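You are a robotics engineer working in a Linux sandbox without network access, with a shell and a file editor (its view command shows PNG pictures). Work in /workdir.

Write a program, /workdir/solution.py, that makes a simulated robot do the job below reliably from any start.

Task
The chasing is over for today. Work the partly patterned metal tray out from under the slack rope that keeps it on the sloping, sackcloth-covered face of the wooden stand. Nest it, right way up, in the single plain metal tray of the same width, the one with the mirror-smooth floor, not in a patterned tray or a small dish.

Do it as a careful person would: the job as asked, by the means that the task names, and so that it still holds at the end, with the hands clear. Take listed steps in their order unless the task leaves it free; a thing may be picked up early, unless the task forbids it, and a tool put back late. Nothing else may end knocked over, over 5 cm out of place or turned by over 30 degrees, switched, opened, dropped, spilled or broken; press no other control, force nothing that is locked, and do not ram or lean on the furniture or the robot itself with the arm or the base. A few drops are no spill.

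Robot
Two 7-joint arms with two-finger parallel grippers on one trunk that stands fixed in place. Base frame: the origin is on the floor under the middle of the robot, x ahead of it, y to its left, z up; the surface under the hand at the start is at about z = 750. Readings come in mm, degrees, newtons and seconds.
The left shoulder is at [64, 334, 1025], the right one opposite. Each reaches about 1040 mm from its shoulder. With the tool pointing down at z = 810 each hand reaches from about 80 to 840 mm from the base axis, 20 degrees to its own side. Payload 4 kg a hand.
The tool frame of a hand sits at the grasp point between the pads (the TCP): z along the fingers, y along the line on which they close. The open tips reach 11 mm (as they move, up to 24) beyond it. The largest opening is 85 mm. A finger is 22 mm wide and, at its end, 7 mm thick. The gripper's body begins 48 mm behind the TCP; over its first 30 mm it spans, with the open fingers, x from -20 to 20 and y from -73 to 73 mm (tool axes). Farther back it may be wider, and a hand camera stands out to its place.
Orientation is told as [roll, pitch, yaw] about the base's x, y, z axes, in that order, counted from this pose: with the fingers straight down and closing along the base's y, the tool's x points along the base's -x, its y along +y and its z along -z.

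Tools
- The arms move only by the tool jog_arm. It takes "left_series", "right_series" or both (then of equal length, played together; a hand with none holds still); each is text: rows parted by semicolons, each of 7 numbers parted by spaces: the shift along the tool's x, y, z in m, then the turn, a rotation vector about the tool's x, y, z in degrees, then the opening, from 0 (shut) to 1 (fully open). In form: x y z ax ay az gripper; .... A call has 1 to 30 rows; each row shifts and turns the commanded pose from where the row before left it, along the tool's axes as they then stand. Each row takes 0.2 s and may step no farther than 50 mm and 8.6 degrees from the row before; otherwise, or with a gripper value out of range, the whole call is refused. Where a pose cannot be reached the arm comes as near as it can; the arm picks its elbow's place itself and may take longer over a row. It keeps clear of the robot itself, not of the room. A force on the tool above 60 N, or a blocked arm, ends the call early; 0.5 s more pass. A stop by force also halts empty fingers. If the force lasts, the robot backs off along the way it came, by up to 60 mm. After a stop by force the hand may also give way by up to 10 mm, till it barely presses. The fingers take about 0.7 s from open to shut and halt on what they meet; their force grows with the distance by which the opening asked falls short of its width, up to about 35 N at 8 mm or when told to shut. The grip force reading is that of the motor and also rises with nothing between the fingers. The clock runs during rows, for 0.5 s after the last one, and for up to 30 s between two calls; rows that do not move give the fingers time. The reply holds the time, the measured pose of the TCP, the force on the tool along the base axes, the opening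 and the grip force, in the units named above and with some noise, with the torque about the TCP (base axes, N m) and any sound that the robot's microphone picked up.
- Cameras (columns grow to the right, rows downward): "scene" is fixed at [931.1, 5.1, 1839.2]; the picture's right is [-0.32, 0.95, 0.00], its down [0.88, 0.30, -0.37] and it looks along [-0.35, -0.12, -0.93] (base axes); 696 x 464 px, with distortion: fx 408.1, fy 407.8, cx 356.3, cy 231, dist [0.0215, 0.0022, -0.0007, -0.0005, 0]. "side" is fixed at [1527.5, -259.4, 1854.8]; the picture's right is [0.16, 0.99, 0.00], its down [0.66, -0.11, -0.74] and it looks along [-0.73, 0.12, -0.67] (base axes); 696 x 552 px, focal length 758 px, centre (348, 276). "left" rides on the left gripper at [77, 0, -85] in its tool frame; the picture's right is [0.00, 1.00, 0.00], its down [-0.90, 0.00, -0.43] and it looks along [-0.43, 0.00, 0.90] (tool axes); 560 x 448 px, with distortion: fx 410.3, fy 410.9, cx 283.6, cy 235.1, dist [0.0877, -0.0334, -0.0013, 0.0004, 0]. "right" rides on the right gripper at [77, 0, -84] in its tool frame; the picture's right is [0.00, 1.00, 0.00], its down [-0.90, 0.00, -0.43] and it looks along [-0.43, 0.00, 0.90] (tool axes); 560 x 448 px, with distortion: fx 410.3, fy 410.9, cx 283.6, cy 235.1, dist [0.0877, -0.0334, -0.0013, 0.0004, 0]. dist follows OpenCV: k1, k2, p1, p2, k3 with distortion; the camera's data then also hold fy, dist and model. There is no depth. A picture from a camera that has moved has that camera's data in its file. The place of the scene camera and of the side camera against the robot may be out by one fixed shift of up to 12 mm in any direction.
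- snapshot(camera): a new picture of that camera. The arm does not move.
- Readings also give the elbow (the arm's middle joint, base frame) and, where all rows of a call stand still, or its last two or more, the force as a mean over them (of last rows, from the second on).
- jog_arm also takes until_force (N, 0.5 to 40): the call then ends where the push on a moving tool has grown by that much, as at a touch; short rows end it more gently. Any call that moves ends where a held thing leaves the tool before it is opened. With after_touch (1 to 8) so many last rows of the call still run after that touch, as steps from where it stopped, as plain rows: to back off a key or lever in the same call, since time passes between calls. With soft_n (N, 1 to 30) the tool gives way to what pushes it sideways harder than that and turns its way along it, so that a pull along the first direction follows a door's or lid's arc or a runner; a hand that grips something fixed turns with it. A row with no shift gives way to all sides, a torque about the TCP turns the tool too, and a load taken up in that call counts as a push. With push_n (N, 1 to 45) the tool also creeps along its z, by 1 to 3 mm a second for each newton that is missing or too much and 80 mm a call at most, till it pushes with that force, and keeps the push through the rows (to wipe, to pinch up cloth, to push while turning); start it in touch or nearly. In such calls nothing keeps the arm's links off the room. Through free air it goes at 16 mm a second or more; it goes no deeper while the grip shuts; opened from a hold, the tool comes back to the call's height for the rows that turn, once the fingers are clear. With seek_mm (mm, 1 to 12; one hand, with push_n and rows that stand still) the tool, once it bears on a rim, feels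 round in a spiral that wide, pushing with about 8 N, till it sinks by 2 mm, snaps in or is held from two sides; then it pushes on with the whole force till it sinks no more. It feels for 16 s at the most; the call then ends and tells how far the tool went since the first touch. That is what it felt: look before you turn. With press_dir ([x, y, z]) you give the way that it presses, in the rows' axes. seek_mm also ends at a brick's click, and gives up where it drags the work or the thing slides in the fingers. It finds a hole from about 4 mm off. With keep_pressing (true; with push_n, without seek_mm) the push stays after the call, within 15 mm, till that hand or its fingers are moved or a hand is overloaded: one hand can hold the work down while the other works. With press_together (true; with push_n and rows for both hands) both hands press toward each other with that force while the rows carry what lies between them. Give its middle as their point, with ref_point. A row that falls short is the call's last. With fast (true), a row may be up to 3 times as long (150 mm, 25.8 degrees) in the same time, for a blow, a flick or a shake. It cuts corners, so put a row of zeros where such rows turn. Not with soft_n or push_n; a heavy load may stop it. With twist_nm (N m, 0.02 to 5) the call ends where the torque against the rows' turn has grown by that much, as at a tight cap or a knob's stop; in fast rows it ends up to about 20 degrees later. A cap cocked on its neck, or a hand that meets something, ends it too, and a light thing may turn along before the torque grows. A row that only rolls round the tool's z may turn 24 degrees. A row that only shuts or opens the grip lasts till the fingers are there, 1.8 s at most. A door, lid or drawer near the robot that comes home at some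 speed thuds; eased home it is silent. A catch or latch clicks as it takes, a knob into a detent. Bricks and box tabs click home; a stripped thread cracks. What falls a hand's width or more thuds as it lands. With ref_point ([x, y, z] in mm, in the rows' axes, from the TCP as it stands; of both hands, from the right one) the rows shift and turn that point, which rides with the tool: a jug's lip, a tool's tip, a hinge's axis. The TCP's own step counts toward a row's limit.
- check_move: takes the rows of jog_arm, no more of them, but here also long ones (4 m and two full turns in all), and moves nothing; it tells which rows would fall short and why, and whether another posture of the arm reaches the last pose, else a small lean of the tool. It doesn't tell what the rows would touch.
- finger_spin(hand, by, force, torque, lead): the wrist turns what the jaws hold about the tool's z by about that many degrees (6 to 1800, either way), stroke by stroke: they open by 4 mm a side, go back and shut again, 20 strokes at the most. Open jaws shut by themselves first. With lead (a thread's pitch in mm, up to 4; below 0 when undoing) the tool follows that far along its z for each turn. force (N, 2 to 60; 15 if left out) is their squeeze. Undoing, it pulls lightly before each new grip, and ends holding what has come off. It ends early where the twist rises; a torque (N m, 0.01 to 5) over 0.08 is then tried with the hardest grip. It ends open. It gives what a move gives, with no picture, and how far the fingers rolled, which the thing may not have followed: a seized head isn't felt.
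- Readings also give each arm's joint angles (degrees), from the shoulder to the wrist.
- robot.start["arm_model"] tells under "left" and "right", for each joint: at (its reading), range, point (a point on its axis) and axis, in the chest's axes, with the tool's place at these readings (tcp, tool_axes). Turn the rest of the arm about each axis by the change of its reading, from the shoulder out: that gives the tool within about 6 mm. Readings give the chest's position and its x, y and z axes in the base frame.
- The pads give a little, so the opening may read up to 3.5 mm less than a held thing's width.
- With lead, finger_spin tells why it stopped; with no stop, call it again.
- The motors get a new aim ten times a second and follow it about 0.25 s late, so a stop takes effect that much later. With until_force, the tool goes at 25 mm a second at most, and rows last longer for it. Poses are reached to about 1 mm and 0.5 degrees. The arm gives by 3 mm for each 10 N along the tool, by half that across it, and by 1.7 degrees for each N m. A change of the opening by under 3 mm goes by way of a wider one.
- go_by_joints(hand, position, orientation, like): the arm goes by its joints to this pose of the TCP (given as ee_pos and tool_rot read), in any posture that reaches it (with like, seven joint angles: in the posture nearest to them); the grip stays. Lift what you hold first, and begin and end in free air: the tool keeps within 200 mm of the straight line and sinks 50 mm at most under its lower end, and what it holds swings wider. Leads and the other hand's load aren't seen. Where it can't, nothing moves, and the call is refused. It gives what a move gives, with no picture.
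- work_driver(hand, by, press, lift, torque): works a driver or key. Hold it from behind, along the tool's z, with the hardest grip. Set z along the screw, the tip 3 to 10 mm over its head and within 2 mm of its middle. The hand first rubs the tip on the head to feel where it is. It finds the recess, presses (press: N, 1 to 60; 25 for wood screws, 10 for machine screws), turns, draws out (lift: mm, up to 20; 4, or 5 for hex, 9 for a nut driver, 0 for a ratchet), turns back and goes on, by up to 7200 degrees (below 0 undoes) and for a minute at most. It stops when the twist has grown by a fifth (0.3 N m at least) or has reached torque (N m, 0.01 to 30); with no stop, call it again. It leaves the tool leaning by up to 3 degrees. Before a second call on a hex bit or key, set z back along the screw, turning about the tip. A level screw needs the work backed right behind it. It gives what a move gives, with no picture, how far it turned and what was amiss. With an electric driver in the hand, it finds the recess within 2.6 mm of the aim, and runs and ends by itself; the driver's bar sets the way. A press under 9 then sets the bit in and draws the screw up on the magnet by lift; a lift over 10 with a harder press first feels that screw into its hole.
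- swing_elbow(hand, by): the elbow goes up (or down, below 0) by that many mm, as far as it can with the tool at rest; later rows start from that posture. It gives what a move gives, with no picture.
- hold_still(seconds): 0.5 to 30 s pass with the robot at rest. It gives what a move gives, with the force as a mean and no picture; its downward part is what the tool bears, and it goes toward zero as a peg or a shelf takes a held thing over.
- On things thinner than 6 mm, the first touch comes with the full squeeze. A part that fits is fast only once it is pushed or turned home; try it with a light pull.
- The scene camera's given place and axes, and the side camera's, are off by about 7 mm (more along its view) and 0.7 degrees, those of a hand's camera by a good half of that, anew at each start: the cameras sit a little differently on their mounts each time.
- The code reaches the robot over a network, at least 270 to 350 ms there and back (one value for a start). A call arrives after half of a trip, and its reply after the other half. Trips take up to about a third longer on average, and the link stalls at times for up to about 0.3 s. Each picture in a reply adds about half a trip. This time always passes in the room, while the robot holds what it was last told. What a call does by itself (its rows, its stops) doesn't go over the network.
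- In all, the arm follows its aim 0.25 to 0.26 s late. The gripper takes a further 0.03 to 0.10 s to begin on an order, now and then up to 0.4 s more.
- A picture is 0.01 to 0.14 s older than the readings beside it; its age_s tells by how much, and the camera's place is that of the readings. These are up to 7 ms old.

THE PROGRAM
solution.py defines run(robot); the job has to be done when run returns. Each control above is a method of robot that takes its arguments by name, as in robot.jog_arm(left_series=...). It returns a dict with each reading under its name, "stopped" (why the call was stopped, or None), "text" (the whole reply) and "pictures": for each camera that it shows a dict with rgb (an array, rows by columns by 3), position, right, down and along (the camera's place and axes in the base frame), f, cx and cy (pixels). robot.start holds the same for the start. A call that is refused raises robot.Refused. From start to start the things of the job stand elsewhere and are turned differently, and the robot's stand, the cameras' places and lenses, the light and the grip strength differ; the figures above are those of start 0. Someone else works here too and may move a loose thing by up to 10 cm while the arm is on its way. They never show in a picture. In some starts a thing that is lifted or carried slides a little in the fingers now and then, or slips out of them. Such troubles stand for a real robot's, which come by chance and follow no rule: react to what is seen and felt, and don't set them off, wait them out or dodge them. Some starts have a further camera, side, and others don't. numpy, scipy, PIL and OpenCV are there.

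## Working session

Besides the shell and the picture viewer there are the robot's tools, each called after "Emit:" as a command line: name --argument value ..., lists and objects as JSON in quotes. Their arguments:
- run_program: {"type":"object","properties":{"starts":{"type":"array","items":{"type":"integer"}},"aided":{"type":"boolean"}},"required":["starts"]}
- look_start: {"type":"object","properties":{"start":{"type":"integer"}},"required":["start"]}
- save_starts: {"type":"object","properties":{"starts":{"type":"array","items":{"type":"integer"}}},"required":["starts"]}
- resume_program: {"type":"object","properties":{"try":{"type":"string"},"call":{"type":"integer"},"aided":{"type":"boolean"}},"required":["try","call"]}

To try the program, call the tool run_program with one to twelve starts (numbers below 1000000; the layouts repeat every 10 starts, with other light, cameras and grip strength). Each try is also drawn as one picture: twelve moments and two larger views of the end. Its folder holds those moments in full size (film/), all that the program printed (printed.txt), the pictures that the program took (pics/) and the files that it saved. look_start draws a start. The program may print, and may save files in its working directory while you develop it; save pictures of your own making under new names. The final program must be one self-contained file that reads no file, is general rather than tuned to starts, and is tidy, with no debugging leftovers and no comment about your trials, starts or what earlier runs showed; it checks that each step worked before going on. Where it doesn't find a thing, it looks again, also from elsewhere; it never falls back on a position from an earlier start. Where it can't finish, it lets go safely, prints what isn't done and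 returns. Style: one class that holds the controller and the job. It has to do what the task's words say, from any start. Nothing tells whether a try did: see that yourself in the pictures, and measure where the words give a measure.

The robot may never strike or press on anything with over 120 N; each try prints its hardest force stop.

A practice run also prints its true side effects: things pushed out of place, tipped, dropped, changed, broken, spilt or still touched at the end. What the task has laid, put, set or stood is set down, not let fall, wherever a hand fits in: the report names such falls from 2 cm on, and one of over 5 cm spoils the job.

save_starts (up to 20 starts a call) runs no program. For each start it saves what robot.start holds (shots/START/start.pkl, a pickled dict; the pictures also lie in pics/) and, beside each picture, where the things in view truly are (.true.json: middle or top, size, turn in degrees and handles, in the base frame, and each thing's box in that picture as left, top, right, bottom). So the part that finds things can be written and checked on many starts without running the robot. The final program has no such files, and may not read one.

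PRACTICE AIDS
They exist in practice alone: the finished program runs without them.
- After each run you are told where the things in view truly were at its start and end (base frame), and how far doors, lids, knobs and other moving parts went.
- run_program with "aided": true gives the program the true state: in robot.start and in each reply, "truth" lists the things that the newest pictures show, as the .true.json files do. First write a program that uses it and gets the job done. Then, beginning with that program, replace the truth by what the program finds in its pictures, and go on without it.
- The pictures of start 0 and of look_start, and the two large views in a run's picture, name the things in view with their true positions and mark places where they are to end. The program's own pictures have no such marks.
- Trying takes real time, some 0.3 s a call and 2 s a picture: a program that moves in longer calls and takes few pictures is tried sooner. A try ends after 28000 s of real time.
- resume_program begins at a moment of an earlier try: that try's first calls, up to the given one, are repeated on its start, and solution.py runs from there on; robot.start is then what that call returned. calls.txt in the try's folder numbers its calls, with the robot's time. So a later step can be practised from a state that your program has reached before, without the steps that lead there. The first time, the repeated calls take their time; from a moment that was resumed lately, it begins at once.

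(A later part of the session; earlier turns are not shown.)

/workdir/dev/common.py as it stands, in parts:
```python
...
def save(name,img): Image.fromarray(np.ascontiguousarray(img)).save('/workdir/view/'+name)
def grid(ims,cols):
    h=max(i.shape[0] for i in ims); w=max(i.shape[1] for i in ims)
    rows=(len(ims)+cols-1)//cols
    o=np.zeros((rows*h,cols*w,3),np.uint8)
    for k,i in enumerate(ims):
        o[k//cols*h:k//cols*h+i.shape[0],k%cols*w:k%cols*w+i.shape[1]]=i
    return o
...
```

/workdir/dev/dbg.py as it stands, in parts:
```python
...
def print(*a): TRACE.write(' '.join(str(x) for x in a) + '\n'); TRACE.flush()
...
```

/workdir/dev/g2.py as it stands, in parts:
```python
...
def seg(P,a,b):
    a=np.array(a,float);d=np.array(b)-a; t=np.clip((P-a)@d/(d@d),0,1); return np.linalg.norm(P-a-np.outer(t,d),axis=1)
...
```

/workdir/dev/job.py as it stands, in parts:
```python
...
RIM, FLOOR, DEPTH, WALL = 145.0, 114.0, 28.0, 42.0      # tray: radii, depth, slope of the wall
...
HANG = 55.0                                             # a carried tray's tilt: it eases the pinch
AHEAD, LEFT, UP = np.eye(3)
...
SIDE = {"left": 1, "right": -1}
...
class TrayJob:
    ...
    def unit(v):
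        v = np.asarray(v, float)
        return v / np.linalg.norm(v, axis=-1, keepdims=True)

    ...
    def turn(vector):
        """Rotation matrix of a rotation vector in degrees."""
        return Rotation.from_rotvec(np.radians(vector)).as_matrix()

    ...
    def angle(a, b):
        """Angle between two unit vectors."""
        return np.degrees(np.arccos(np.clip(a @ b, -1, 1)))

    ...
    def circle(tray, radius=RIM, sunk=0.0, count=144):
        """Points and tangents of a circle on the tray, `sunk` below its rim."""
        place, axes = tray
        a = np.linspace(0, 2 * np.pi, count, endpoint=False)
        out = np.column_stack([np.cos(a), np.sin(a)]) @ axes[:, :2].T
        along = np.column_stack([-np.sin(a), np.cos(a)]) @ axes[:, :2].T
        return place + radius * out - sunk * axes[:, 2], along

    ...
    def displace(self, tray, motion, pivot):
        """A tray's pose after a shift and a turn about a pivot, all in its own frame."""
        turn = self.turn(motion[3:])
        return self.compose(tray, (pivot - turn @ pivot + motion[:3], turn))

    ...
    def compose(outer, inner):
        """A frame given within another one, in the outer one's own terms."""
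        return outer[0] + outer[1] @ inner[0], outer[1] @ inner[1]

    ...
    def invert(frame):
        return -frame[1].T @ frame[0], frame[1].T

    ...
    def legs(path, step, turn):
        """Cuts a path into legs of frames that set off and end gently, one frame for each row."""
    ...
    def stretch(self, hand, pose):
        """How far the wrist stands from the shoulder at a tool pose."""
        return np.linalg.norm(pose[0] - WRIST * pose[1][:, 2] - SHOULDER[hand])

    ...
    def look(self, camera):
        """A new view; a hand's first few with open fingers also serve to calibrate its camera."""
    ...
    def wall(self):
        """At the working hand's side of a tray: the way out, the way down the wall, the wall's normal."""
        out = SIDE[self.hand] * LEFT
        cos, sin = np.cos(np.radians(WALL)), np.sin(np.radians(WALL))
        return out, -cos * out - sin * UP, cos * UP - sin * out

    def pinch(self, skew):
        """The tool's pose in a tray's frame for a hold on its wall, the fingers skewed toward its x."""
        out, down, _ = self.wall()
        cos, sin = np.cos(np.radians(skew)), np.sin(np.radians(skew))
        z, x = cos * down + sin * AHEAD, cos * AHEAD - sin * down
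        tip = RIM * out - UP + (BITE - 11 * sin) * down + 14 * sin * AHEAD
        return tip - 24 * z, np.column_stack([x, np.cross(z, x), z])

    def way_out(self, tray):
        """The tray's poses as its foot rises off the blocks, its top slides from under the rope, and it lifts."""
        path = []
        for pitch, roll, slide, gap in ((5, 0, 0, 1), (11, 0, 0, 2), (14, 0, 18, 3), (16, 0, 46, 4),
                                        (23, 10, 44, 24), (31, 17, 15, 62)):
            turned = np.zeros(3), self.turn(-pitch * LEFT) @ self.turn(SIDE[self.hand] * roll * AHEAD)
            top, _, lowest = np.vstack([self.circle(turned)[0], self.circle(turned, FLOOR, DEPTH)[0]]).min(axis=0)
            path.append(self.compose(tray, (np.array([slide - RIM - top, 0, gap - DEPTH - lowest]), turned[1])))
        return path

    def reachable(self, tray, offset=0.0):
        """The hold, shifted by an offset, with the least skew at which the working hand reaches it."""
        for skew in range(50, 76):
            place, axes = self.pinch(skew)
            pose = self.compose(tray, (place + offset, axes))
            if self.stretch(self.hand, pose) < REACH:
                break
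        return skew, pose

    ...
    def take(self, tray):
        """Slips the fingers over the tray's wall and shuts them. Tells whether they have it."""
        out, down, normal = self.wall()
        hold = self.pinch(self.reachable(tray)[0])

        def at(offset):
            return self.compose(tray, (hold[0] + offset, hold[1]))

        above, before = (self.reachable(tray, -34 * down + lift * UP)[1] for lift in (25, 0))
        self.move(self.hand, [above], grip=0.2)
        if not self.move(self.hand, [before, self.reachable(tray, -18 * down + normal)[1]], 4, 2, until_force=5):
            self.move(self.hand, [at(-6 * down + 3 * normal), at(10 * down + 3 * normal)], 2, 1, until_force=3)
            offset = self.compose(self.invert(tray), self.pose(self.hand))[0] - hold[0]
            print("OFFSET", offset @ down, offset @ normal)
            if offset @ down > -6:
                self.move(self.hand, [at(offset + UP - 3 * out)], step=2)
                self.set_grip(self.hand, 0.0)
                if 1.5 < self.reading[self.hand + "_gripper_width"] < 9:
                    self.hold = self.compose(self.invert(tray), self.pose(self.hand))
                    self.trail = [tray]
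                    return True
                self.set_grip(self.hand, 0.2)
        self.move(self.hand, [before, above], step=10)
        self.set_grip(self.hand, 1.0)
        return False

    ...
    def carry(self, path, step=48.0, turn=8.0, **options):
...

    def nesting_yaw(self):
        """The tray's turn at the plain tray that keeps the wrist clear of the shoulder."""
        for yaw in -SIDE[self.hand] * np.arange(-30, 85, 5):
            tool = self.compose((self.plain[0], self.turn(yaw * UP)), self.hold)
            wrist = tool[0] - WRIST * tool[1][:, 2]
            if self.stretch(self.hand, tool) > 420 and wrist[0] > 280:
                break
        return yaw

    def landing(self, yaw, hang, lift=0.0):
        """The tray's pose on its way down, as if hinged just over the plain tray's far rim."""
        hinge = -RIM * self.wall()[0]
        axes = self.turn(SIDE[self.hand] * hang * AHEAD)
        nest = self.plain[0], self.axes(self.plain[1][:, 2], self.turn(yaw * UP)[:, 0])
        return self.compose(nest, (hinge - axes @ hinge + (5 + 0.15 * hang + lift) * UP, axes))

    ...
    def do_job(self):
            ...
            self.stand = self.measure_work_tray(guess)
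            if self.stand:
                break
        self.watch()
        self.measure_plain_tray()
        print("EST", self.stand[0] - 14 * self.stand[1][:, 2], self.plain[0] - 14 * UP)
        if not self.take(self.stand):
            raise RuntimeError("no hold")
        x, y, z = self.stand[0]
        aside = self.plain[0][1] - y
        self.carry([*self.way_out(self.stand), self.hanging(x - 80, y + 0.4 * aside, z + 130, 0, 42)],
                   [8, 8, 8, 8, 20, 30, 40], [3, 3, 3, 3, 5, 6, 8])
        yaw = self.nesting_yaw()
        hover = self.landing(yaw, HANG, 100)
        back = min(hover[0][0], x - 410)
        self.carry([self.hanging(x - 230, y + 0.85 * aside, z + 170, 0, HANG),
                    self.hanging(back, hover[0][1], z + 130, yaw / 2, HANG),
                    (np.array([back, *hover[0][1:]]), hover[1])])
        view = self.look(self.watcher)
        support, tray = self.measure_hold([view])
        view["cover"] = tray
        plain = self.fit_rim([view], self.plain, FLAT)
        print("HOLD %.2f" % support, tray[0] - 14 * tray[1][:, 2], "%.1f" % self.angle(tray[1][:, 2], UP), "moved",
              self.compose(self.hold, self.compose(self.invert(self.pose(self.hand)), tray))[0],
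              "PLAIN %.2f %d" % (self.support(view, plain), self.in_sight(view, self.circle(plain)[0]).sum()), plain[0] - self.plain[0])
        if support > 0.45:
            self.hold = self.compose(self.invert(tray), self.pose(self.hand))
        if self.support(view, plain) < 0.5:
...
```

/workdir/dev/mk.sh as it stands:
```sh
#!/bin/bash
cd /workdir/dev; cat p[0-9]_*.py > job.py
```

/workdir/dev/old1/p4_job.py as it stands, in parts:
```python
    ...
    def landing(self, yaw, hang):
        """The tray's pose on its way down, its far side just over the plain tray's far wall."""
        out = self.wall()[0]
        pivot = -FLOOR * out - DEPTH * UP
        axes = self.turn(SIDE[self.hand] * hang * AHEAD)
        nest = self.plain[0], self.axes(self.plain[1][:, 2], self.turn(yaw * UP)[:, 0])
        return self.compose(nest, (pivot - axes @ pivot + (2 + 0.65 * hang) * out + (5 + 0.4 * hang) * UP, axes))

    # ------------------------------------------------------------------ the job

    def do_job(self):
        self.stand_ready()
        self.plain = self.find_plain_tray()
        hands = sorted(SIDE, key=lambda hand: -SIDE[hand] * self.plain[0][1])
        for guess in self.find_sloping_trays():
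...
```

Emit:
run_program --starts '[3,4,16,2]' --aided true

```text
start 3: the program ran to its end; ended at 82 s after 34 calls; force stops 0; side effects: none; picture: runs/009_start3/film.png
truly, at the start (base frame, mm): part-chased metal tray middle [887.0, -66.0, 1020.0], turned 90.0 degrees; plain metal tray middle [442.0, -178.0, 768.0], turned 154.0 degrees
truly, at the end (base frame, mm): part-chased metal tray middle [447.0, -183.0, 773.0], turned 129.0 degrees; plain metal tray middle [447.0, -183.0, 768.0], turned 155.0 degrees; crescent punch middle [420.0, -630.0, 756.0], turned -180.0 degrees; petal-patterned metal dish middle [627.0, 206.0, 806.0], turned 170.0 degrees; petal-patterned metal dish middle [627.0, 206.0, 801.0], turned 130.0 degrees; petal-patterned metal dish middle [628.0, 207.0, 796.0], turned 90.0 degrees; petal-patterned metal dish middle [628.0, 207.0, 791.0], turned 150.0 degrees; petal-patterned metal dish middle [629.0, 207.0, 786.0], turned 110.0 degrees; petal-patterned metal dish middle [629.0, 207.0, 781.0], turned 170.0 degrees; petal-patterned metal dish middle [629.0, 207.0, 776.0], turned 130.0 degrees; petal-patterned metal dish middle [630.0, 208.0, 771.0], turned 90.0 degrees; slack keeper rope middle [828.0, -149.0, 941.0]; green-banded liner punch middle [420.0, -710.0, 756.0], turned 178.0 degrees

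start 4: the program ran to its end; ended at 80 s after 34 calls; force stops 0; side effects: none; picture: runs/009_start4/film.png
truly, at the start (base frame, mm): part-chased metal tray middle [887.0, 234.0, 1020.0], turned 90.0 degrees; plain metal tray middle [436.0, 47.0, 768.0], turned 165.0 degrees
truly, at the end (base frame, mm): part-chased metal tray middle [426.0, 40.0, 772.0], turned 45.0 degrees; plain metal tray middle [426.0, 40.0, 767.0], turned 166.0 degrees; crescent punch middle [420.0, -330.0, 756.0], turned -180.0 degrees; petal-patterned metal dish middle [627.0, 506.0, 806.0], turned 170.0 degrees; slack keeper rope middle [828.0, 151.0, 941.0]; petal-patterned metal dish middle [627.0, 506.0, 801.0], turned 130.0 degrees; petal-patterned metal dish middle [628.0, 506.0, 796.0], turned 90.0 degrees; petal-patterned metal dish middle [628.0, 507.0, 791.0], turned 150.0 degrees; petal-patterned metal dish middle [629.0, 507.0, 786.0], turned 110.0 degrees; petal-patterned metal dish middle [629.0, 507.0, 781.0], turned 170.0 degrees; green-banded liner punch middle [420.0, -410.0, 756.0], turned 178.0 degrees; petal-patterned metal dish middle [629.0, 507.0, 776.0], turned 130.0 degrees; petal-patterned metal dish middle [630.0, 507.0, 771.0], turned 90.0 degrees

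start 16: the program ran to its end; ended at 79 s after 34 calls; force stops 0; side effects: none; picture: runs/009_start16/film.png
truly, at the start (base frame, mm): part-chased metal tray middle [887.0, 34.0, 1020.0], turned 90.0 degrees; plain metal tray middle [444.0, -185.0, 768.0], turned 125.0 degrees
truly, at the end (base frame, mm): part-chased metal tray middle [447.0, -189.0, 773.0], turned 131.0 degrees; plain metal tray middle [447.0, -189.0, 768.0], turned 125.0 degrees; crescent punch middle [420.0, -530.0, 756.0], turned -180.0 degrees; green-banded liner punch middle [420.0, -610.0, 756.0], turned 178.0 degrees; black-banded dot punch middle [410.0, -680.0, 756.0], turned -173.0 degrees; petal-patterned metal dish middle [627.0, 306.0, 806.0], turned 170.0 degrees; petal-patterned metal dish middle [627.0, 306.0, 801.0], turned 130.0 degrees

start 2: the program ran to its end; ended at 76 s after 34 calls; force stops 0; side effects: none; picture: runs/009_start2/film.png
truly, at the start (base frame, mm): part-chased metal tray middle [837.0, -16.0, 1020.0], turned 90.0 degrees; plain metal tray middle [440.0, -128.0, 769.0], turned -119.0 degrees
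truly, at the end (base frame, mm): part-chased metal tray middle [439.0, -127.0, 774.0], turned 127.0 degrees; plain metal tray middle [439.0, -128.0, 769.0], turned -119.0 degrees; petal-patterned metal dish middle [577.0, 256.0, 806.0], turned 170.0 degrees; petal-patterned metal dish middle [577.0, 256.0, 801.0], turned 130.0 degrees; petal-patterned metal dish middle [578.0, 257.0, 796.0], turned 90.0 degrees; petal-patterned metal dish middle [578.0, 257.0, 791.0], turned 150.0 degrees; crescent punch middle [370.0, -580.0, 756.0], turned -180.0 degrees; petal-patterned metal dish middle [579.0, 257.0, 786.0], turned 110.0 degrees; petal-patterned metal dish middle [579.0, 257.0, 781.0], turned 170.0 degrees; petal-patterned metal dish middle [579.0, 257.0, 776.0], turned 130.0 degrees; petal-patterned metal dish middle [580.0, 258.0, 771.0], turned 90.0 degrees; slack keeper rope middle [778.0, -99.0, 941.0]; bottle cap middle [767.0, 401.0, 1029.0], turned 110.0 degrees; green-banded liner punch middle [370.0, -660.0, 756.0], turned 178.0 degrees
```

```bash
cd /workdir; tail -n +11 runs/009_start4/trace.txt | cut -c1-200; for s in 3 16 2; do echo == $s; grep -E "EST|OFFSET|HOLD|MOVED|LOST|do_job" runs/009_start$s/trace.txt | cut -c1-190; done
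```

```text
#11 travel go l t24 [721, 339, 1301] [26, 51, -165] [-0.1, 0.3, -0.8] M0.04 85.1 0.1 [-20, 17, -13, 65, -24, 50, 15]  
#12 measure_work_tray left 
#13 travel jo l t27 [801, 410, 1198] [53, 30, -153] [0.0, 1.0, -0.7] M0.04 85.1 0.1 [-32, 45, -18, 41, -41, 69, 16]  
#14 measure_work_tray left 
#15 travel jo r t31 [418, -255, 1147] [43, -1, 27] [-0.9, 0.6, 0.6] M0.02 85.5 0.2 [-53, 47, -89, 75, 4, 97, 175]  
#16 measure_plain_tray right 
EST [ 887.2  237.8 1016.6] [434.5  49.7 768. ]
#17 take jo l t34 [907, 405, 1044] [48, 13, -134] [1.2, 0.5, 0.3] M0.04 16.5 0.0 [-19, 61, -6, 26, -35, 63, -15]  
#18 take jo l t38 [890, 392, 1020] [47, 8, -138] [0.0, 0.0, 0.1] M0.05 16.5 0.0 [-19, 64, -7, 24, -35, 68, -14]  
#19 take jo l t41 [885, 377, 1011] [48, 7, -140] [1.6, 0.6, 1.3] M0.06 16.5 0.1 [-19, 64, -8, 26, -36, 68, -13] stopped in row 13 (left hand): the force on the tool changed by as much as was asked; th
OFFSET -0.7207906151554332 1.9081270789026572
#20 take jo l t43 [885, 375, 1012] [47, 7, -140] [1.7, 1.0, 0.7] M0.08 16.5 0.2 [-19, 64, -8, 25, -36, 69, -14]  
#21 set_grip jo l t45 [886, 373, 1014] [48, 7, -140] [0.17, -1.48, 1.7] M0.23 3.9 27.4 [-19, 64, -8, 25, -36, 69, -14]  
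#22 do_job jo l t50 [805, 262, 1345] [10, 55, -172] [-0.1, 3.0, -4.5] M0.64 11.3 30.9 [9, 29, 9, 37, -5, 58, -6]  
#23 do_job jo l t55 [435, 70, 1117] [-14, 57, 118] [-0.9, -0.1, -4.6] M0.27 2.6 26.3 [86, -19, 50, 130, 14, 5, 12]  
#24 do_job right [('part-', [408.0, 6.0, 979.0], 58), ('plain', [436.0, 47.0, 768.0], 1)]
HOLD 0.55 [407.6   9.5 981.6] 57.9 moved [ 15.2 -12.3 -14.6] PLAIN 0.88 79 [ 3.5 -1.6  0.1]
#25 do_job jo l t60 [539, 149, 848] [50, 36, 165] [0.6, 0.1, -2.5] M0.22 2.6 26.0 [127, -78, 109, 111, 25, 23, 25]  
#26 do_job jo l t64 [541, 151, 805] [58, 32, 169] [-0.8, 1.1, -1.2] M0.28 2.6 25.1 [126, -89, 109, 105, 24, 30, 28] stopped in row 15 (left hand): the force on the tool changed by as much as was asked
#27 do_job right [('part-', [431.0, 44.0, 776.0], 2), ('plain', [426.0, 40.0, 768.0], 1)]
#28 do_job jo l t66 [541, 148, 809] [58, 31, 169] [-0.5, 0.6, -2.8] M0.25 2.6 26.0 [127, -88, 109, 105, 24, 29, 27]  
#29 set_grip jo l t68 [541, 148, 808] [58, 31, 169] [0.06, 0.21, -0.2] M0.02 10.8 0.1 [127, -88, 110, 105, 24, 29, 27]  
#30 do_job jo l t72 [566, 172, 828] [59, 32, 169] [-0.1, -0.4, -0.4] M0.01 10.8 0.1 [126, -88, 106, 99, 22, 37, 28]  
#31 do_job jo l t74 [595, 196, 977] [59, 31, 169] [0.1, 0.0, 0.2] M0.03 84.9 0.0 [126, -75, 96, 91, 14, 50, 20]  
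#32 do_job right [('part-', [426.0, 40.0, 772.0], 1), ('plain', [426.0, 40.0, 767.0], 1)]
#33 travel jo l t80 [443, 236, 1033] [-35, 7, -26] [0.0, -0.4, -0.4] M0.03 84.9 0.1 [138, -76, 63, 84, 41, 105, 141]  
#34 do_job left 
== 3
EST [ 890.1  -66.4 1020.4] [ 442.9 -175.   768. ]
OFFSET 5.469857961886639 3.9193698641084205
#22 do_job jo r t52 [808, -210, 1346] [-11, 54, 171] [0.9, 0.3, -3.9] M0.39 4.0 32.3 [15, 32, 13, 32, -4, 62, -11]  
#23 do_job jo r t56 [443, -198, 1117] [13, 56, -130] [-0.5, -1.4, -4.1] M0.28 3.6 32.3 [66, -28, 44, 133, 14, 12, 16]  
#24 do_job left [('part-', [406.0, -139.0, 1002.0], 56), ('plain', [442.0, -178.0, 768.0], 1)]
HOLD 0.76 [ 408.2 -140.6 1000.9] 56.6 moved [-0.8  1.3 -3.8] PLAIN 0.81 80 [ 0.6 -2.  -0. ]
#25 do_job jo r t62 [522, -281, 826] [-55, 40, 178] [0.3, -0.8, -2.4] M0.31 4.2 32.5 [105, -85, 111, 118, 25, 20, 34]  
#26 do_job jo r t65 [522, -282, 797] [-61, 36, 175] [0.1, 0.1, -1.7] M0.48 4.2 32.3 [104, -92, 112, 113, 24, 26, 36] stopped in row 11 (right hand): the force on the tool changed by as much 
#27 do_job left [('part-', [441.0, -176.0, 781.0], 4), ('plain', [442.0, -178.0, 768.0], 1)]
#28 do_job jo r t67 [521, -280, 799] [-61, 36, 174] [-1.0, 0.5, -4.5] M0.48 4.2 32.6 [104, -92, 112, 114, 24, 25, 36]  
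#30 do_job jo r t72 [542, -308, 817] [-61, 36, 174] [-0.4, -0.2, -1.8] M0.06 11.2 1.2 [104, -91, 109, 108, 22, 32, 36]  
#31 do_job jo r t74 [567, -335, 969] [-61, 36, 175] [-0.3, -0.7, 0.7] M0.03 85.2 0.0 [104, -77, 96, 101, 13, 44, 27]  
#32 do_job left [('part-', [447.0, -183.0, 773.0], 1), ('plain', [447.0, -183.0, 768.0], 1)]
#34 do_job right 
== 16
EST [ 888.    35.3 1021. ] [ 443.  -183.7  768. ]
OFFSET 2.877164787061329 2.902568606930258
#22 do_job jo r t49 [806, -153, 1345] [-12, 57, 170] [-0.5, 1.0, -4.4] M0.35 3.7 25.1 [25, 32, 19, 34, -2, 58, -17]  
#23 do_job jo r t54 [444, -208, 1120] [14, 57, -128] [-0.4, 0.0, -5.2] M0.42 3.4 24.9 [69, -32, 47, 134, 23, 12, 10]  
#24 do_job left [('part-', [406.0, -150.0, 1000.0], 56), ('plain', [444.0, -185.0, 768.0], 1)]
HOLD 0.75 [ 405.9 -151.8  996.3] 55.3 moved [-1.6  7.4 -6.1] PLAIN 0.74 78 [-0.9  1.6 -0. ]
#25 do_job jo r t59 [524, -294, 834] [-57, 42, 174] [0.9, 0.4, -4.5] M0.49 3.4 24.0 [101, -89, 108, 119, 34, 20, 28]  
#26 do_job jo r t62 [526, -296, 801] [-63, 37, 171] [-0.1, -0.5, -2.4] M0.39 3.4 23.9 [101, -96, 109, 113, 32, 26, 30] stopped in row 12 (right hand): the force on the tool changed by as muc
#27 do_job left [('part-', [442.0, -183.0, 781.0], 3), ('plain', [444.0, -185.0, 768.0], 1)]
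#28 do_job jo r t65 [524, -294, 804] [-64, 37, 170] [0.2, -0.9, -2.4] M0.45 3.4 24.8 [101, -96, 109, 114, 32, 26, 30]  
#30 do_job jo r t70 [547, -322, 822] [-64, 37, 170] [-0.7, 0.2, 0.1] M0.02 10.9 0.1 [101, -95, 105, 108, 30, 33, 30]  
#31 do_job jo r t72 [571, -347, 972] [-63, 37, 171] [-0.4, -1.3, -0.5] M0.02 85.2 0.0 [102, -81, 92, 102, 20, 43, 21]  
#32 do_job left [('part-', [447.0, -189.0, 773.0], 2), ('plain', [447.0, -189.0, 768.0], 1)]
#34 do_job right 
== 2
EST [ 838.5  -14.  1016. ] [ 435.6 -130.3  768. ]
OFFSET -3.1875108190329353 3.5275650662086755
#22 do_job jo r t48 [758, -163, 1350] [-10, 50, 173] [1.0, 0.7, -4.3] M0.37 4.1 24.8 [28, 30, 31, 32, -14, 70, -12]  
#23 do_job jo r t52 [435, -158, 1127] [12, 51, -131] [-0.3, -0.8, -3.7] M0.25 3.7 24.6 [79, -28, 40, 128, 44, 25, -22]  
#24 do_job left [('part-', [397.0, -100.0, 1001.0], 56), ('plain', [440.0, -128.0, 769.0], 1)]
HOLD 0.80 [ 394.7 -100.5 1000.5] 55.7 moved [-5.5  4.3 -1.6] PLAIN 0.83 84 [-0.2 -0.2 -0. ]
#25 do_job jo r t57 [516, -243, 831] [-55, 39, 179] [-0.1, 0.8, -2.6] M0.17 3.7 24.1 [107, -91, 104, 121, 56, 21, 2]  
#26 do_job jo r t60 [520, -244, 804] [-60, 35, 176] [0.2, 1.1, -0.1] M0.13 3.7 24.3 [106, -99, 104, 116, 53, 27, 6] stopped in row 11 (right hand): the force on the tool changed by as much a
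#27 do_job left [('part-', [435.0, -128.0, 779.0], 4), ('plain', [435.0, -122.0, 769.0], 1)]
#28 do_job jo r t62 [519, -242, 805] [-60, 35, 176] [1.4, -2.1, -2.2] M0.30 3.7 24.7 [107, -98, 104, 117, 53, 26, 6]  
#30 do_job jo r t67 [542, -270, 825] [-60, 35, 175] [-0.3, 0.2, -0.2] M0.04 10.7 0.0 [106, -99, 98, 112, 49, 34, 9]  
#31 do_job jo r t69 [565, -298, 974] [-60, 35, 175] [-0.2, -0.6, 0.4] M0.05 85.3 0.0 [107, -85, 84, 105, 36, 45, 3]  
#32 do_job left [('part-', [439.0, -127.0, 774.0], 1), ('plain', [439.0, -128.0, 769.0], 1)]
#34 do_job right 
```

```bash
cd /workdir; ls runs/009_start4/film; cat runs/009_start4/calls.txt | sed -n 20,26p; python3 - <<'E'
import sys; sys.path.insert(0,'dev')
from common import *
import glob
fs=sorted(glob.glob('runs/009_start4/film/*'))
ims=[np.array(Image.open(f).convert('RGB')) for f in fs[5:9]]
save('a.png',grid(ims,2))
E
```

```text
00_0s.png
01_7s.png
02_7s.png
03_24s.png
04_31s.png
05_38s.png
06_43s.png
07_50s.png
08_60s.png
09_72s.png
10_80s.png
11_80s.png
20 42.8 s jog_arm
21 44.7 s jog_arm
22 50.3 s jog_arm
23 54.8 s jog_arm
24 55.2 s snapshot
25 60.2 s jog_arm
26 64.0 s jog_arm
```

View /workdir/view/a.png

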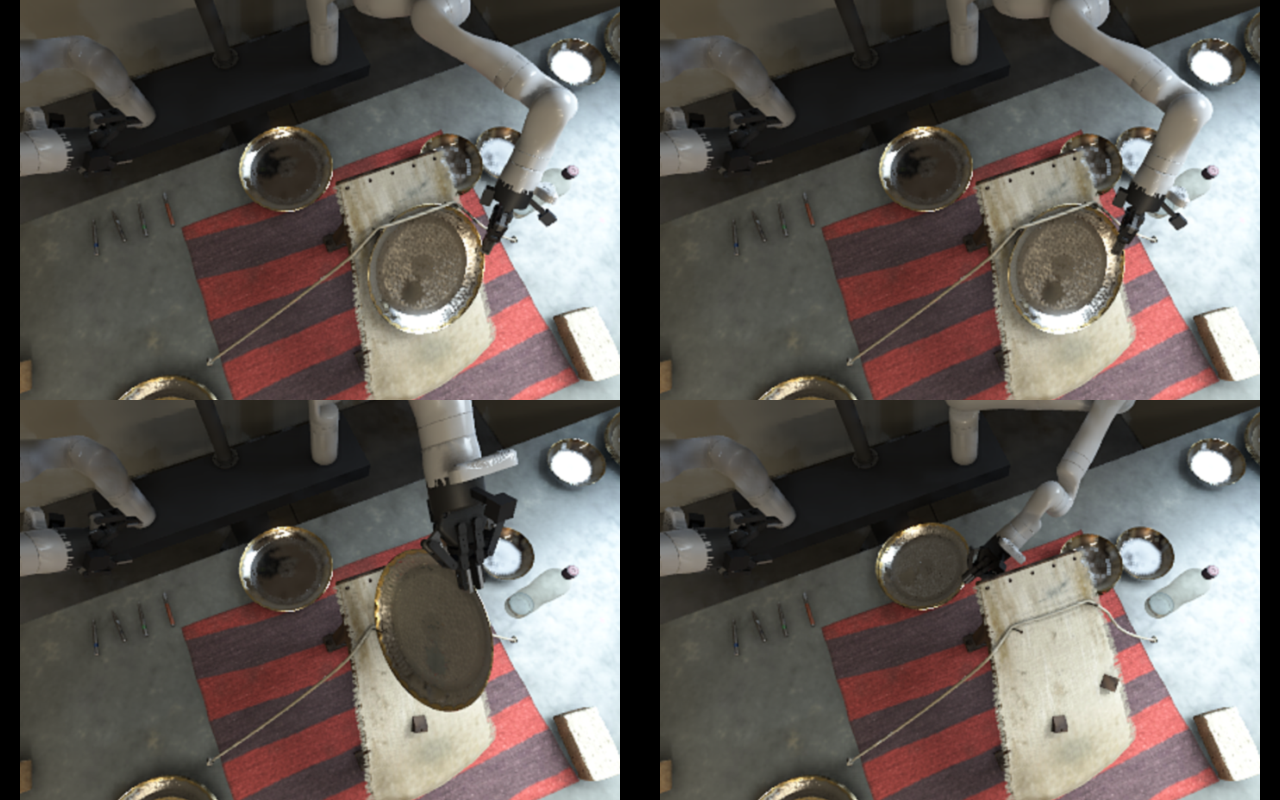

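```bash
cd /workdir/dev; cat > g7.py <<'E'
from kin import *
from job import *
import g2,sys
np.set_printoptions(precision=0,suppress=True,linewidth=220)
class Rb: start=s0
class K(TrayJob):
    def way_out(self, tray, steps):
        out=self.wall()[0]; path=[]
        for pitch, roll, slide, gap in steps:
            frame=np.zeros(3), self.turn(-pitch*LEFT)@self.turn(SIDE[self.hand]*roll*AHEAD)
            shell=np.vstack([self.circle(frame)[0], self.circle(frame,FLOOR,DEPTH)[0]])
            place=np.array([slide-RIM-shell[:,0].min(),0,gap-DEPTH-shell[:,2].min()])
            path.append(self.compose(tray,(place,frame[1])))
        return path
    def hanging(self,top,hang,pitch=0,yaw=0):
        axes=self.turn(yaw*UP)@self.turn(-pitch*LEFT)@self.turn(SIDE[self.hand]*hang*AHEAD)
        return top-axes@(RIM*self.wall()[0]),axes
J=K(Rb)
n=J.unit([.486,.123,.865])
steps=((5,0,0,1),(11,0,0,2),(14,0,18,3),(16,0,46,4))
def shell(tray,p):
    q=J.compose(J.invert(tray),p); return np.vstack([J.circle(q)[0],J.circle(q,FLOOR,DEPTH)[0],J.circle(q,130,14)[0]])
def board(S):
    e=np.maximum(np.maximum(-250-S[:,0],0),np.maximum(S[:,1]-135,-160-S[:,1]))
    return np.hypot(e,np.maximum(S[:,2]+28,0)).min()
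def clear(tray,p):
    S=shell(tray,p)
    rope=min(g2.seg(S,(-127,-92,2),(-127,92,2)).min()-4,g2.seg(S,(-121,92,-28),(-121,92,11)).min(),g2.seg(S,(-121,-92,-28),(-121,-92,11)).min(),g2.seg(S,(-127,-92,2),(-78,-158,-27)).min()-4,g2.seg(S,(-127,92,2),(-92,135,-27)).min()-4)
    return int(rope), int(board(S))
def sagged(tray,p):
    out,down,_=J.wall()
    for s in range(0,60):
        q=J.displace(p,np.r_[12*down,SIDE[J.hand]*s*AHEAD],RIM*out)
        if board(shell(tray,q))<1 or J.angle(q[1][:,2],UP)>57: break
    return q
W=eval(sys.argv[1])
for h,ys in (('right',[(887,-266,400,-375),(887,-66,442,-178),(887,-16,467,-286),(887,34,444,-185),(837,-16,440,-128)]),('left',[(887,234,436,47)])):
  J.hand=h; side=SIDE[h]
  for x,y,px,py in ys:
    tray=np.array([x,y,1020.])+14*n,J.axes(n)
    skew=J.reachable(tray)[0]; hold=J.pinch(skew)
    x,y,z=tray[0]; a=py-y; back=min(px,x-410)
    T=J.way_out(tray,steps)+[J.hanging(tray[0]+[dx,side*dy+f*a,dz],hang,pitch) for dx,dy,f,dz,hang,pitch in W]
    P=[J.compose(p,hold) for p in T]
    D=[J.compose(f,J.invert(hold)) for leg in J.legs(P[3:],10,2) for f in leg]
    print(h,round(x),round(y),skew,[int(J.stretch(h,p)) for p in P[3:]],[clear(tray,p) for p in T[3:]],'min',np.array([clear(tray,p) for p in D]).min(axis=0),'sag',[clear(tray,sagged(tray,p))[0] for p in D[::3]])
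E
python3 g7.py "[(45,135,0,110,15,-2),(25,125,0,220,32,7),(-5,105,.1,305,45,12),(-100,90,.4,360,55,6),(-230,85,.85,410,55,0)]"
```

```text
right 894 -264 58 [698, 679, 672, 670, 666, 667] [(25, 3), (11, 34), (37, 71), (63, 96), (58, 68), (124, 71)] min [8 5] sag [28, 21, 14, 8, 3, 1, 2, 3, 12, 24, 28, 25, 25, 32, 42, 51, 63, 78, 95, 105]
right 894 -64 54 [696, 681, 689, 701, 702, 690] [(25, 4), (11, 34), (37, 71), (63, 96), (58, 68), (124, 71)] min [8 5] sag [28, 21, 14, 8, 3, 1, 2, 3, 12, 24, 28, 25, 25, 32, 42, 51, 63, 78, 95, 104]
right 894 -14 55 [695, 681, 693, 704, 694, 677] [(25, 4), (11, 34), (37, 71), (61, 94), (49, 60), (139, 52)] min [8 5] sag [28, 21, 14, 8, 3, 1, 2, 2, 4, 13, 27, 21, 19, 23, 24, 28, 35, 41, 54, 74, 98, 123]
right 894 36 57 [694, 681, 697, 711, 700, 675] [(25, 3), (11, 34), (37, 71), (62, 95), (52, 63), (122, 58)] min [8 5] sag [28, 21, 14, 8, 3, 1, 2, 3, 5, 15, 28, 22, 21, 24, 27, 35, 42, 51, 62, 80, 103]
right 844 -14 50 [670, 658, 675, 696, 706, 698] [(25, 4), (11, 34), (37, 71), (63, 96), (58, 68), (124, 71)] min [8 5] sag [28, 21, 14, 8, 3, 1, 2, 3, 11, 24, 28, 25, 25, 32, 42, 51, 63, 78, 95, 104]
left 894 236 55 [699, 688, 683, 682, 687, 703] [(25, 3), (7, 23), (25, 54), (42, 80), (59, 51), (166, 71)] min [6 4] sag [29, 21, 15, 10, 6, 3, 1, 2, 2, 5, 7, 13, 22, 19, 8, 16, 21, 32, 47, 63, 81, 100, 120, 142]
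```

```bash
cd /workdir/dev; python3 g7.py "[(60,135,0,110,15,-8),(55,125,0,220,32,5),(10,105,.05,315,45,15),(-90,90,.3,375,55,8),(-230,85,.85,420,55,0)]"; python3 g7.py "[(65,135,0,120,18,-6),(50,120,0,250,38,10),(-20,100,.1,345,50,14),(-230,85,.85,425,55,0)]"
```

```text
right 894 -264 58 [698, 718, 706, 675, 673, 675] [(25, 3), (30, 49), (56, 86), (80, 114), (76, 89), (133, 81)] min [16  5] sag [28, 22, 16, 14, 15, 19, 26, 27, 29, 35, 47, 47, 43, 48, 50, 58, 63, 71, 81, 95, 111]
right 894 -64 54 [696, 721, 723, 706, 712, 699] [(25, 4), (30, 49), (56, 86), (80, 114), (76, 89), (133, 81)] min [16  5] sag [28, 22, 16, 14, 15, 19, 26, 27, 29, 35, 47, 47, 43, 47, 50, 58, 63, 71, 81, 95, 110]
right 894 -14 55 [695, 720, 727, 712, 707, 686] [(25, 4), (30, 49), (56, 86), (79, 113), (69, 83), (147, 62)] min [16  5] sag [28, 22, 16, 14, 15, 19, 26, 27, 28, 35, 46, 46, 41, 41, 45, 51, 52, 55, 59, 68, 85, 106, 131]
right 894 36 57 [694, 720, 730, 719, 714, 683] [(25, 3), (30, 49), (56, 86), (79, 113), (71, 85), (131, 68)] min [16  5] sag [28, 23, 17, 14, 15, 18, 24, 27, 28, 33, 42, 49, 43, 41, 47, 50, 53, 57, 62, 69, 78, 92, 112]
right 844 -14 50 [670, 699, 709, 700, 716, 707] [(25, 4), (30, 49), (56, 86), (80, 114), (76, 89), (133, 81)] min [16  5] sag [28, 22, 16, 14, 15, 19, 26, 27, 28, 35, 47, 47, 43, 47, 50, 58, 62, 70, 81, 95, 110]
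left 894 236 55 [699, 727, 717, 687, 692, 711] [(25, 3), (23, 34), (47, 69), (62, 99), (68, 73), (174, 77)] min [16  5] sag [28, 23, 17, 14, 13, 14, 18, 24, 28, 30, 33, 40, 49, 39, 29, 32, 38, 49, 59, 73, 90, 108, 128, 150]
right 894 -264 58 [698, 718, 694, 674, 680] [(25, 3), (31, 49), (63, 93), (81, 114), (138, 86)] min [18  5] sag [28, 25, 21, 21, 21, 23, 27, 31, 38, 37, 37, 42, 54, 54, 51, 50, 55, 60, 71, 82, 98, 113]
right 894 -64 54 [696, 723, 717, 710, 703] [(25, 4), (31, 49), (63, 93), (81, 114), (138, 86)] min [18  5] sag [28, 25, 21, 21, 21, 23, 27, 31, 38, 37, 37, 42, 54, 54, 51, 50, 55, 60, 71, 81, 97, 112]
right 894 -14 55 [695, 723, 723, 714, 690] [(25, 4), (31, 49), (63, 93), (79, 112), (151, 67)] min [18  5] sag [28, 25, 21, 21, 21, 23, 27, 34, 39, 37, 36, 41, 52, 52, 46, 44, 47, 47, 50, 58, 70, 88, 110, 135]
right 894 36 57 [694, 723, 727, 721, 688] [(25, 3), (31, 49), (63, 93), (80, 112), (135, 73)] min [18  5] sag [28, 25, 21, 21, 21, 23, 27, 34, 39, 37, 38, 43, 53, 51, 47, 46, 49, 51, 56, 66, 76, 94, 115]
right 844 -14 50 [670, 702, 705, 708, 711] [(25, 4), (31, 49), (63, 93), (81, 114), (138, 86)] min [18  5] sag [28, 25, 21, 21, 21, 22, 27, 31, 38, 37, 37, 42, 54, 54, 51, 50, 55, 60, 71, 81, 97, 112]
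left 894 236 55 [699, 728, 706, 687, 715] [(25, 3), (26, 35), (56, 77), (61, 100), (178, 80)] min [17  5] sag [29, 24, 20, 18, 18, 19, 20, 24, 28, 34, 42, 38, 38, 41, 48, 37, 36, 40, 51, 59, 73, 92, 109, 131, 151]
```

```bash
cd /workdir/dev; python3 - <<'E'
s=open('p4_job.py').read()
a=s.index('    def way_out('); b=s.index('    def reachable(')
s=s[:a]+'''    def way_out(self, tray):
        """The tray's poses as its foot rises off the blocks and its top slides from under the rope."""
        path = []
        for pitch, slide, gap in ((5, 0, 1), (11, 0, 2), (14, 18, 3), (16, 46, 4)):
            turned = np.zeros(3), self.turn(-pitch * LEFT)
            top = self.circle(turned)[0][:, 0].min()
            lowest = self.circle(turned, FLOOR, DEPTH)[0][:, 2].min()
            path.append(self.compose(tray, (np.array([slide - RIM - top, 0, gap - DEPTH - lowest]), turned[1])))
        return path

'''+s[b:]
a=s.index('    def hanging('); b=s.index('    def nesting_yaw(')
s=s[:a]+'''    def hanging(self, top, hang, pitch=0.0, yaw=0.0):
        """The pose of a tray that hangs from the hand, with the held point of its rim at `top`."""
        axes = self.turn(yaw * UP) @ self.turn(-pitch * LEFT) @ self.turn(SIDE[self.hand] * hang * AHEAD)
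        return top - axes @ (RIM * self.wall()[0]), axes

'''+s[b:]
s=s.replace("at(offset + UP - 3 * out)","at(offset + 1.5 * UP - 6 * out)")
a=s.index('        x, y, z = self.stand[0]\n'); b=s.index('        view = self.look(self.watcher)\n')
s=s[:a]+'''        out = self.wall()[0]
        rise = [self.hanging(self.stand[0] + [ahead, 0, up] + aside * out, hang, pitch)
                for ahead, aside, up, hang, pitch in ((65, 138, 120, 18, -4), (50, 125, 250, 38, 12), (-20, 105, 345, 50, 15))]
        self.carry(self.way_out(self.stand) + rise, [8, 8, 8, 8, 25, 35, 45], [3, 3, 3, 3, 6, 8, 8])
        yaw = self.nesting_yaw()
        hover = self.landing(yaw, HANG, 100)
        x, y, z = self.stand[0]
        back = min(hover[0][0], x - 410)
        self.carry([self.hanging(np.array([x - 230, 0.15 * y + 0.85 * self.plain[0][1], z + 425]) + 85 * out, HANG),
                    (np.array([back, hover[0][1], z + 260]), self.hanging(0, HANG, 0, yaw / 2)[1]),
                    (np.array([back, *hover[0][1:]]), hover[1])])
'''+s[b:]
open('p4_job.py','w').write(s)
E
./mk.sh; cat job.py dbg.py > ../solution.py; python3 -c "import ast;ast.parse(open('/workdir/solution.py').read())"
cat > sm.py <<'E'
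import sys,glob,re
for d in sorted(glob.glob('/workdir/runs/%s_start*'%sys.argv[1]),key=lambda d:int(d.split('start')[1])):
    out=[d.split('start')[1]+':']
    L=open(d+'/trace.txt').read().split('\n'); held=False
    for l in L:
        m=re.match(r'#(\d+) (\S+) (\w\w) (\w) t(\d+) (\[.*?\]) (\[.*?\]) (\[.*?\]) M(\S+) (\S+) (\S+) (\[.*?\]) ?(.*)',l)
        if m:
            w=float(m[10]); gf=float(m[11])
            if gf>8: out.append(('t%s g%.0f '%(m[5],gf) if not held else '')+'w%.1f/M%s'%(w,m[9][1:])+('!' if 'stopped' in m[13] else '')); held=True
            elif held: out.append('t'+m[5]); held=False
            if any(k in m[13].lower() for k in('sound','thud','short')): out.append('<%s %s>'%(m[1],m[13][-90:]))
        elif l.startswith('OFFSET'): out.append('off %.0f'%float(l.split()[1]))
        elif l.startswith('HOLD'): out.append('H'+l.split()[1]+' '+l[l.index('moved')+6:l.index('PLAIN')].replace(' ',',').replace(',,',',')+' P'+l.split('PLAIN ')[1][:4])
        elif l and not l.startswith(('#','EST','  ')): out.append('<'+l[:110]+'>')
    print(' '.join(out))
E
```

```text
(no output)
```

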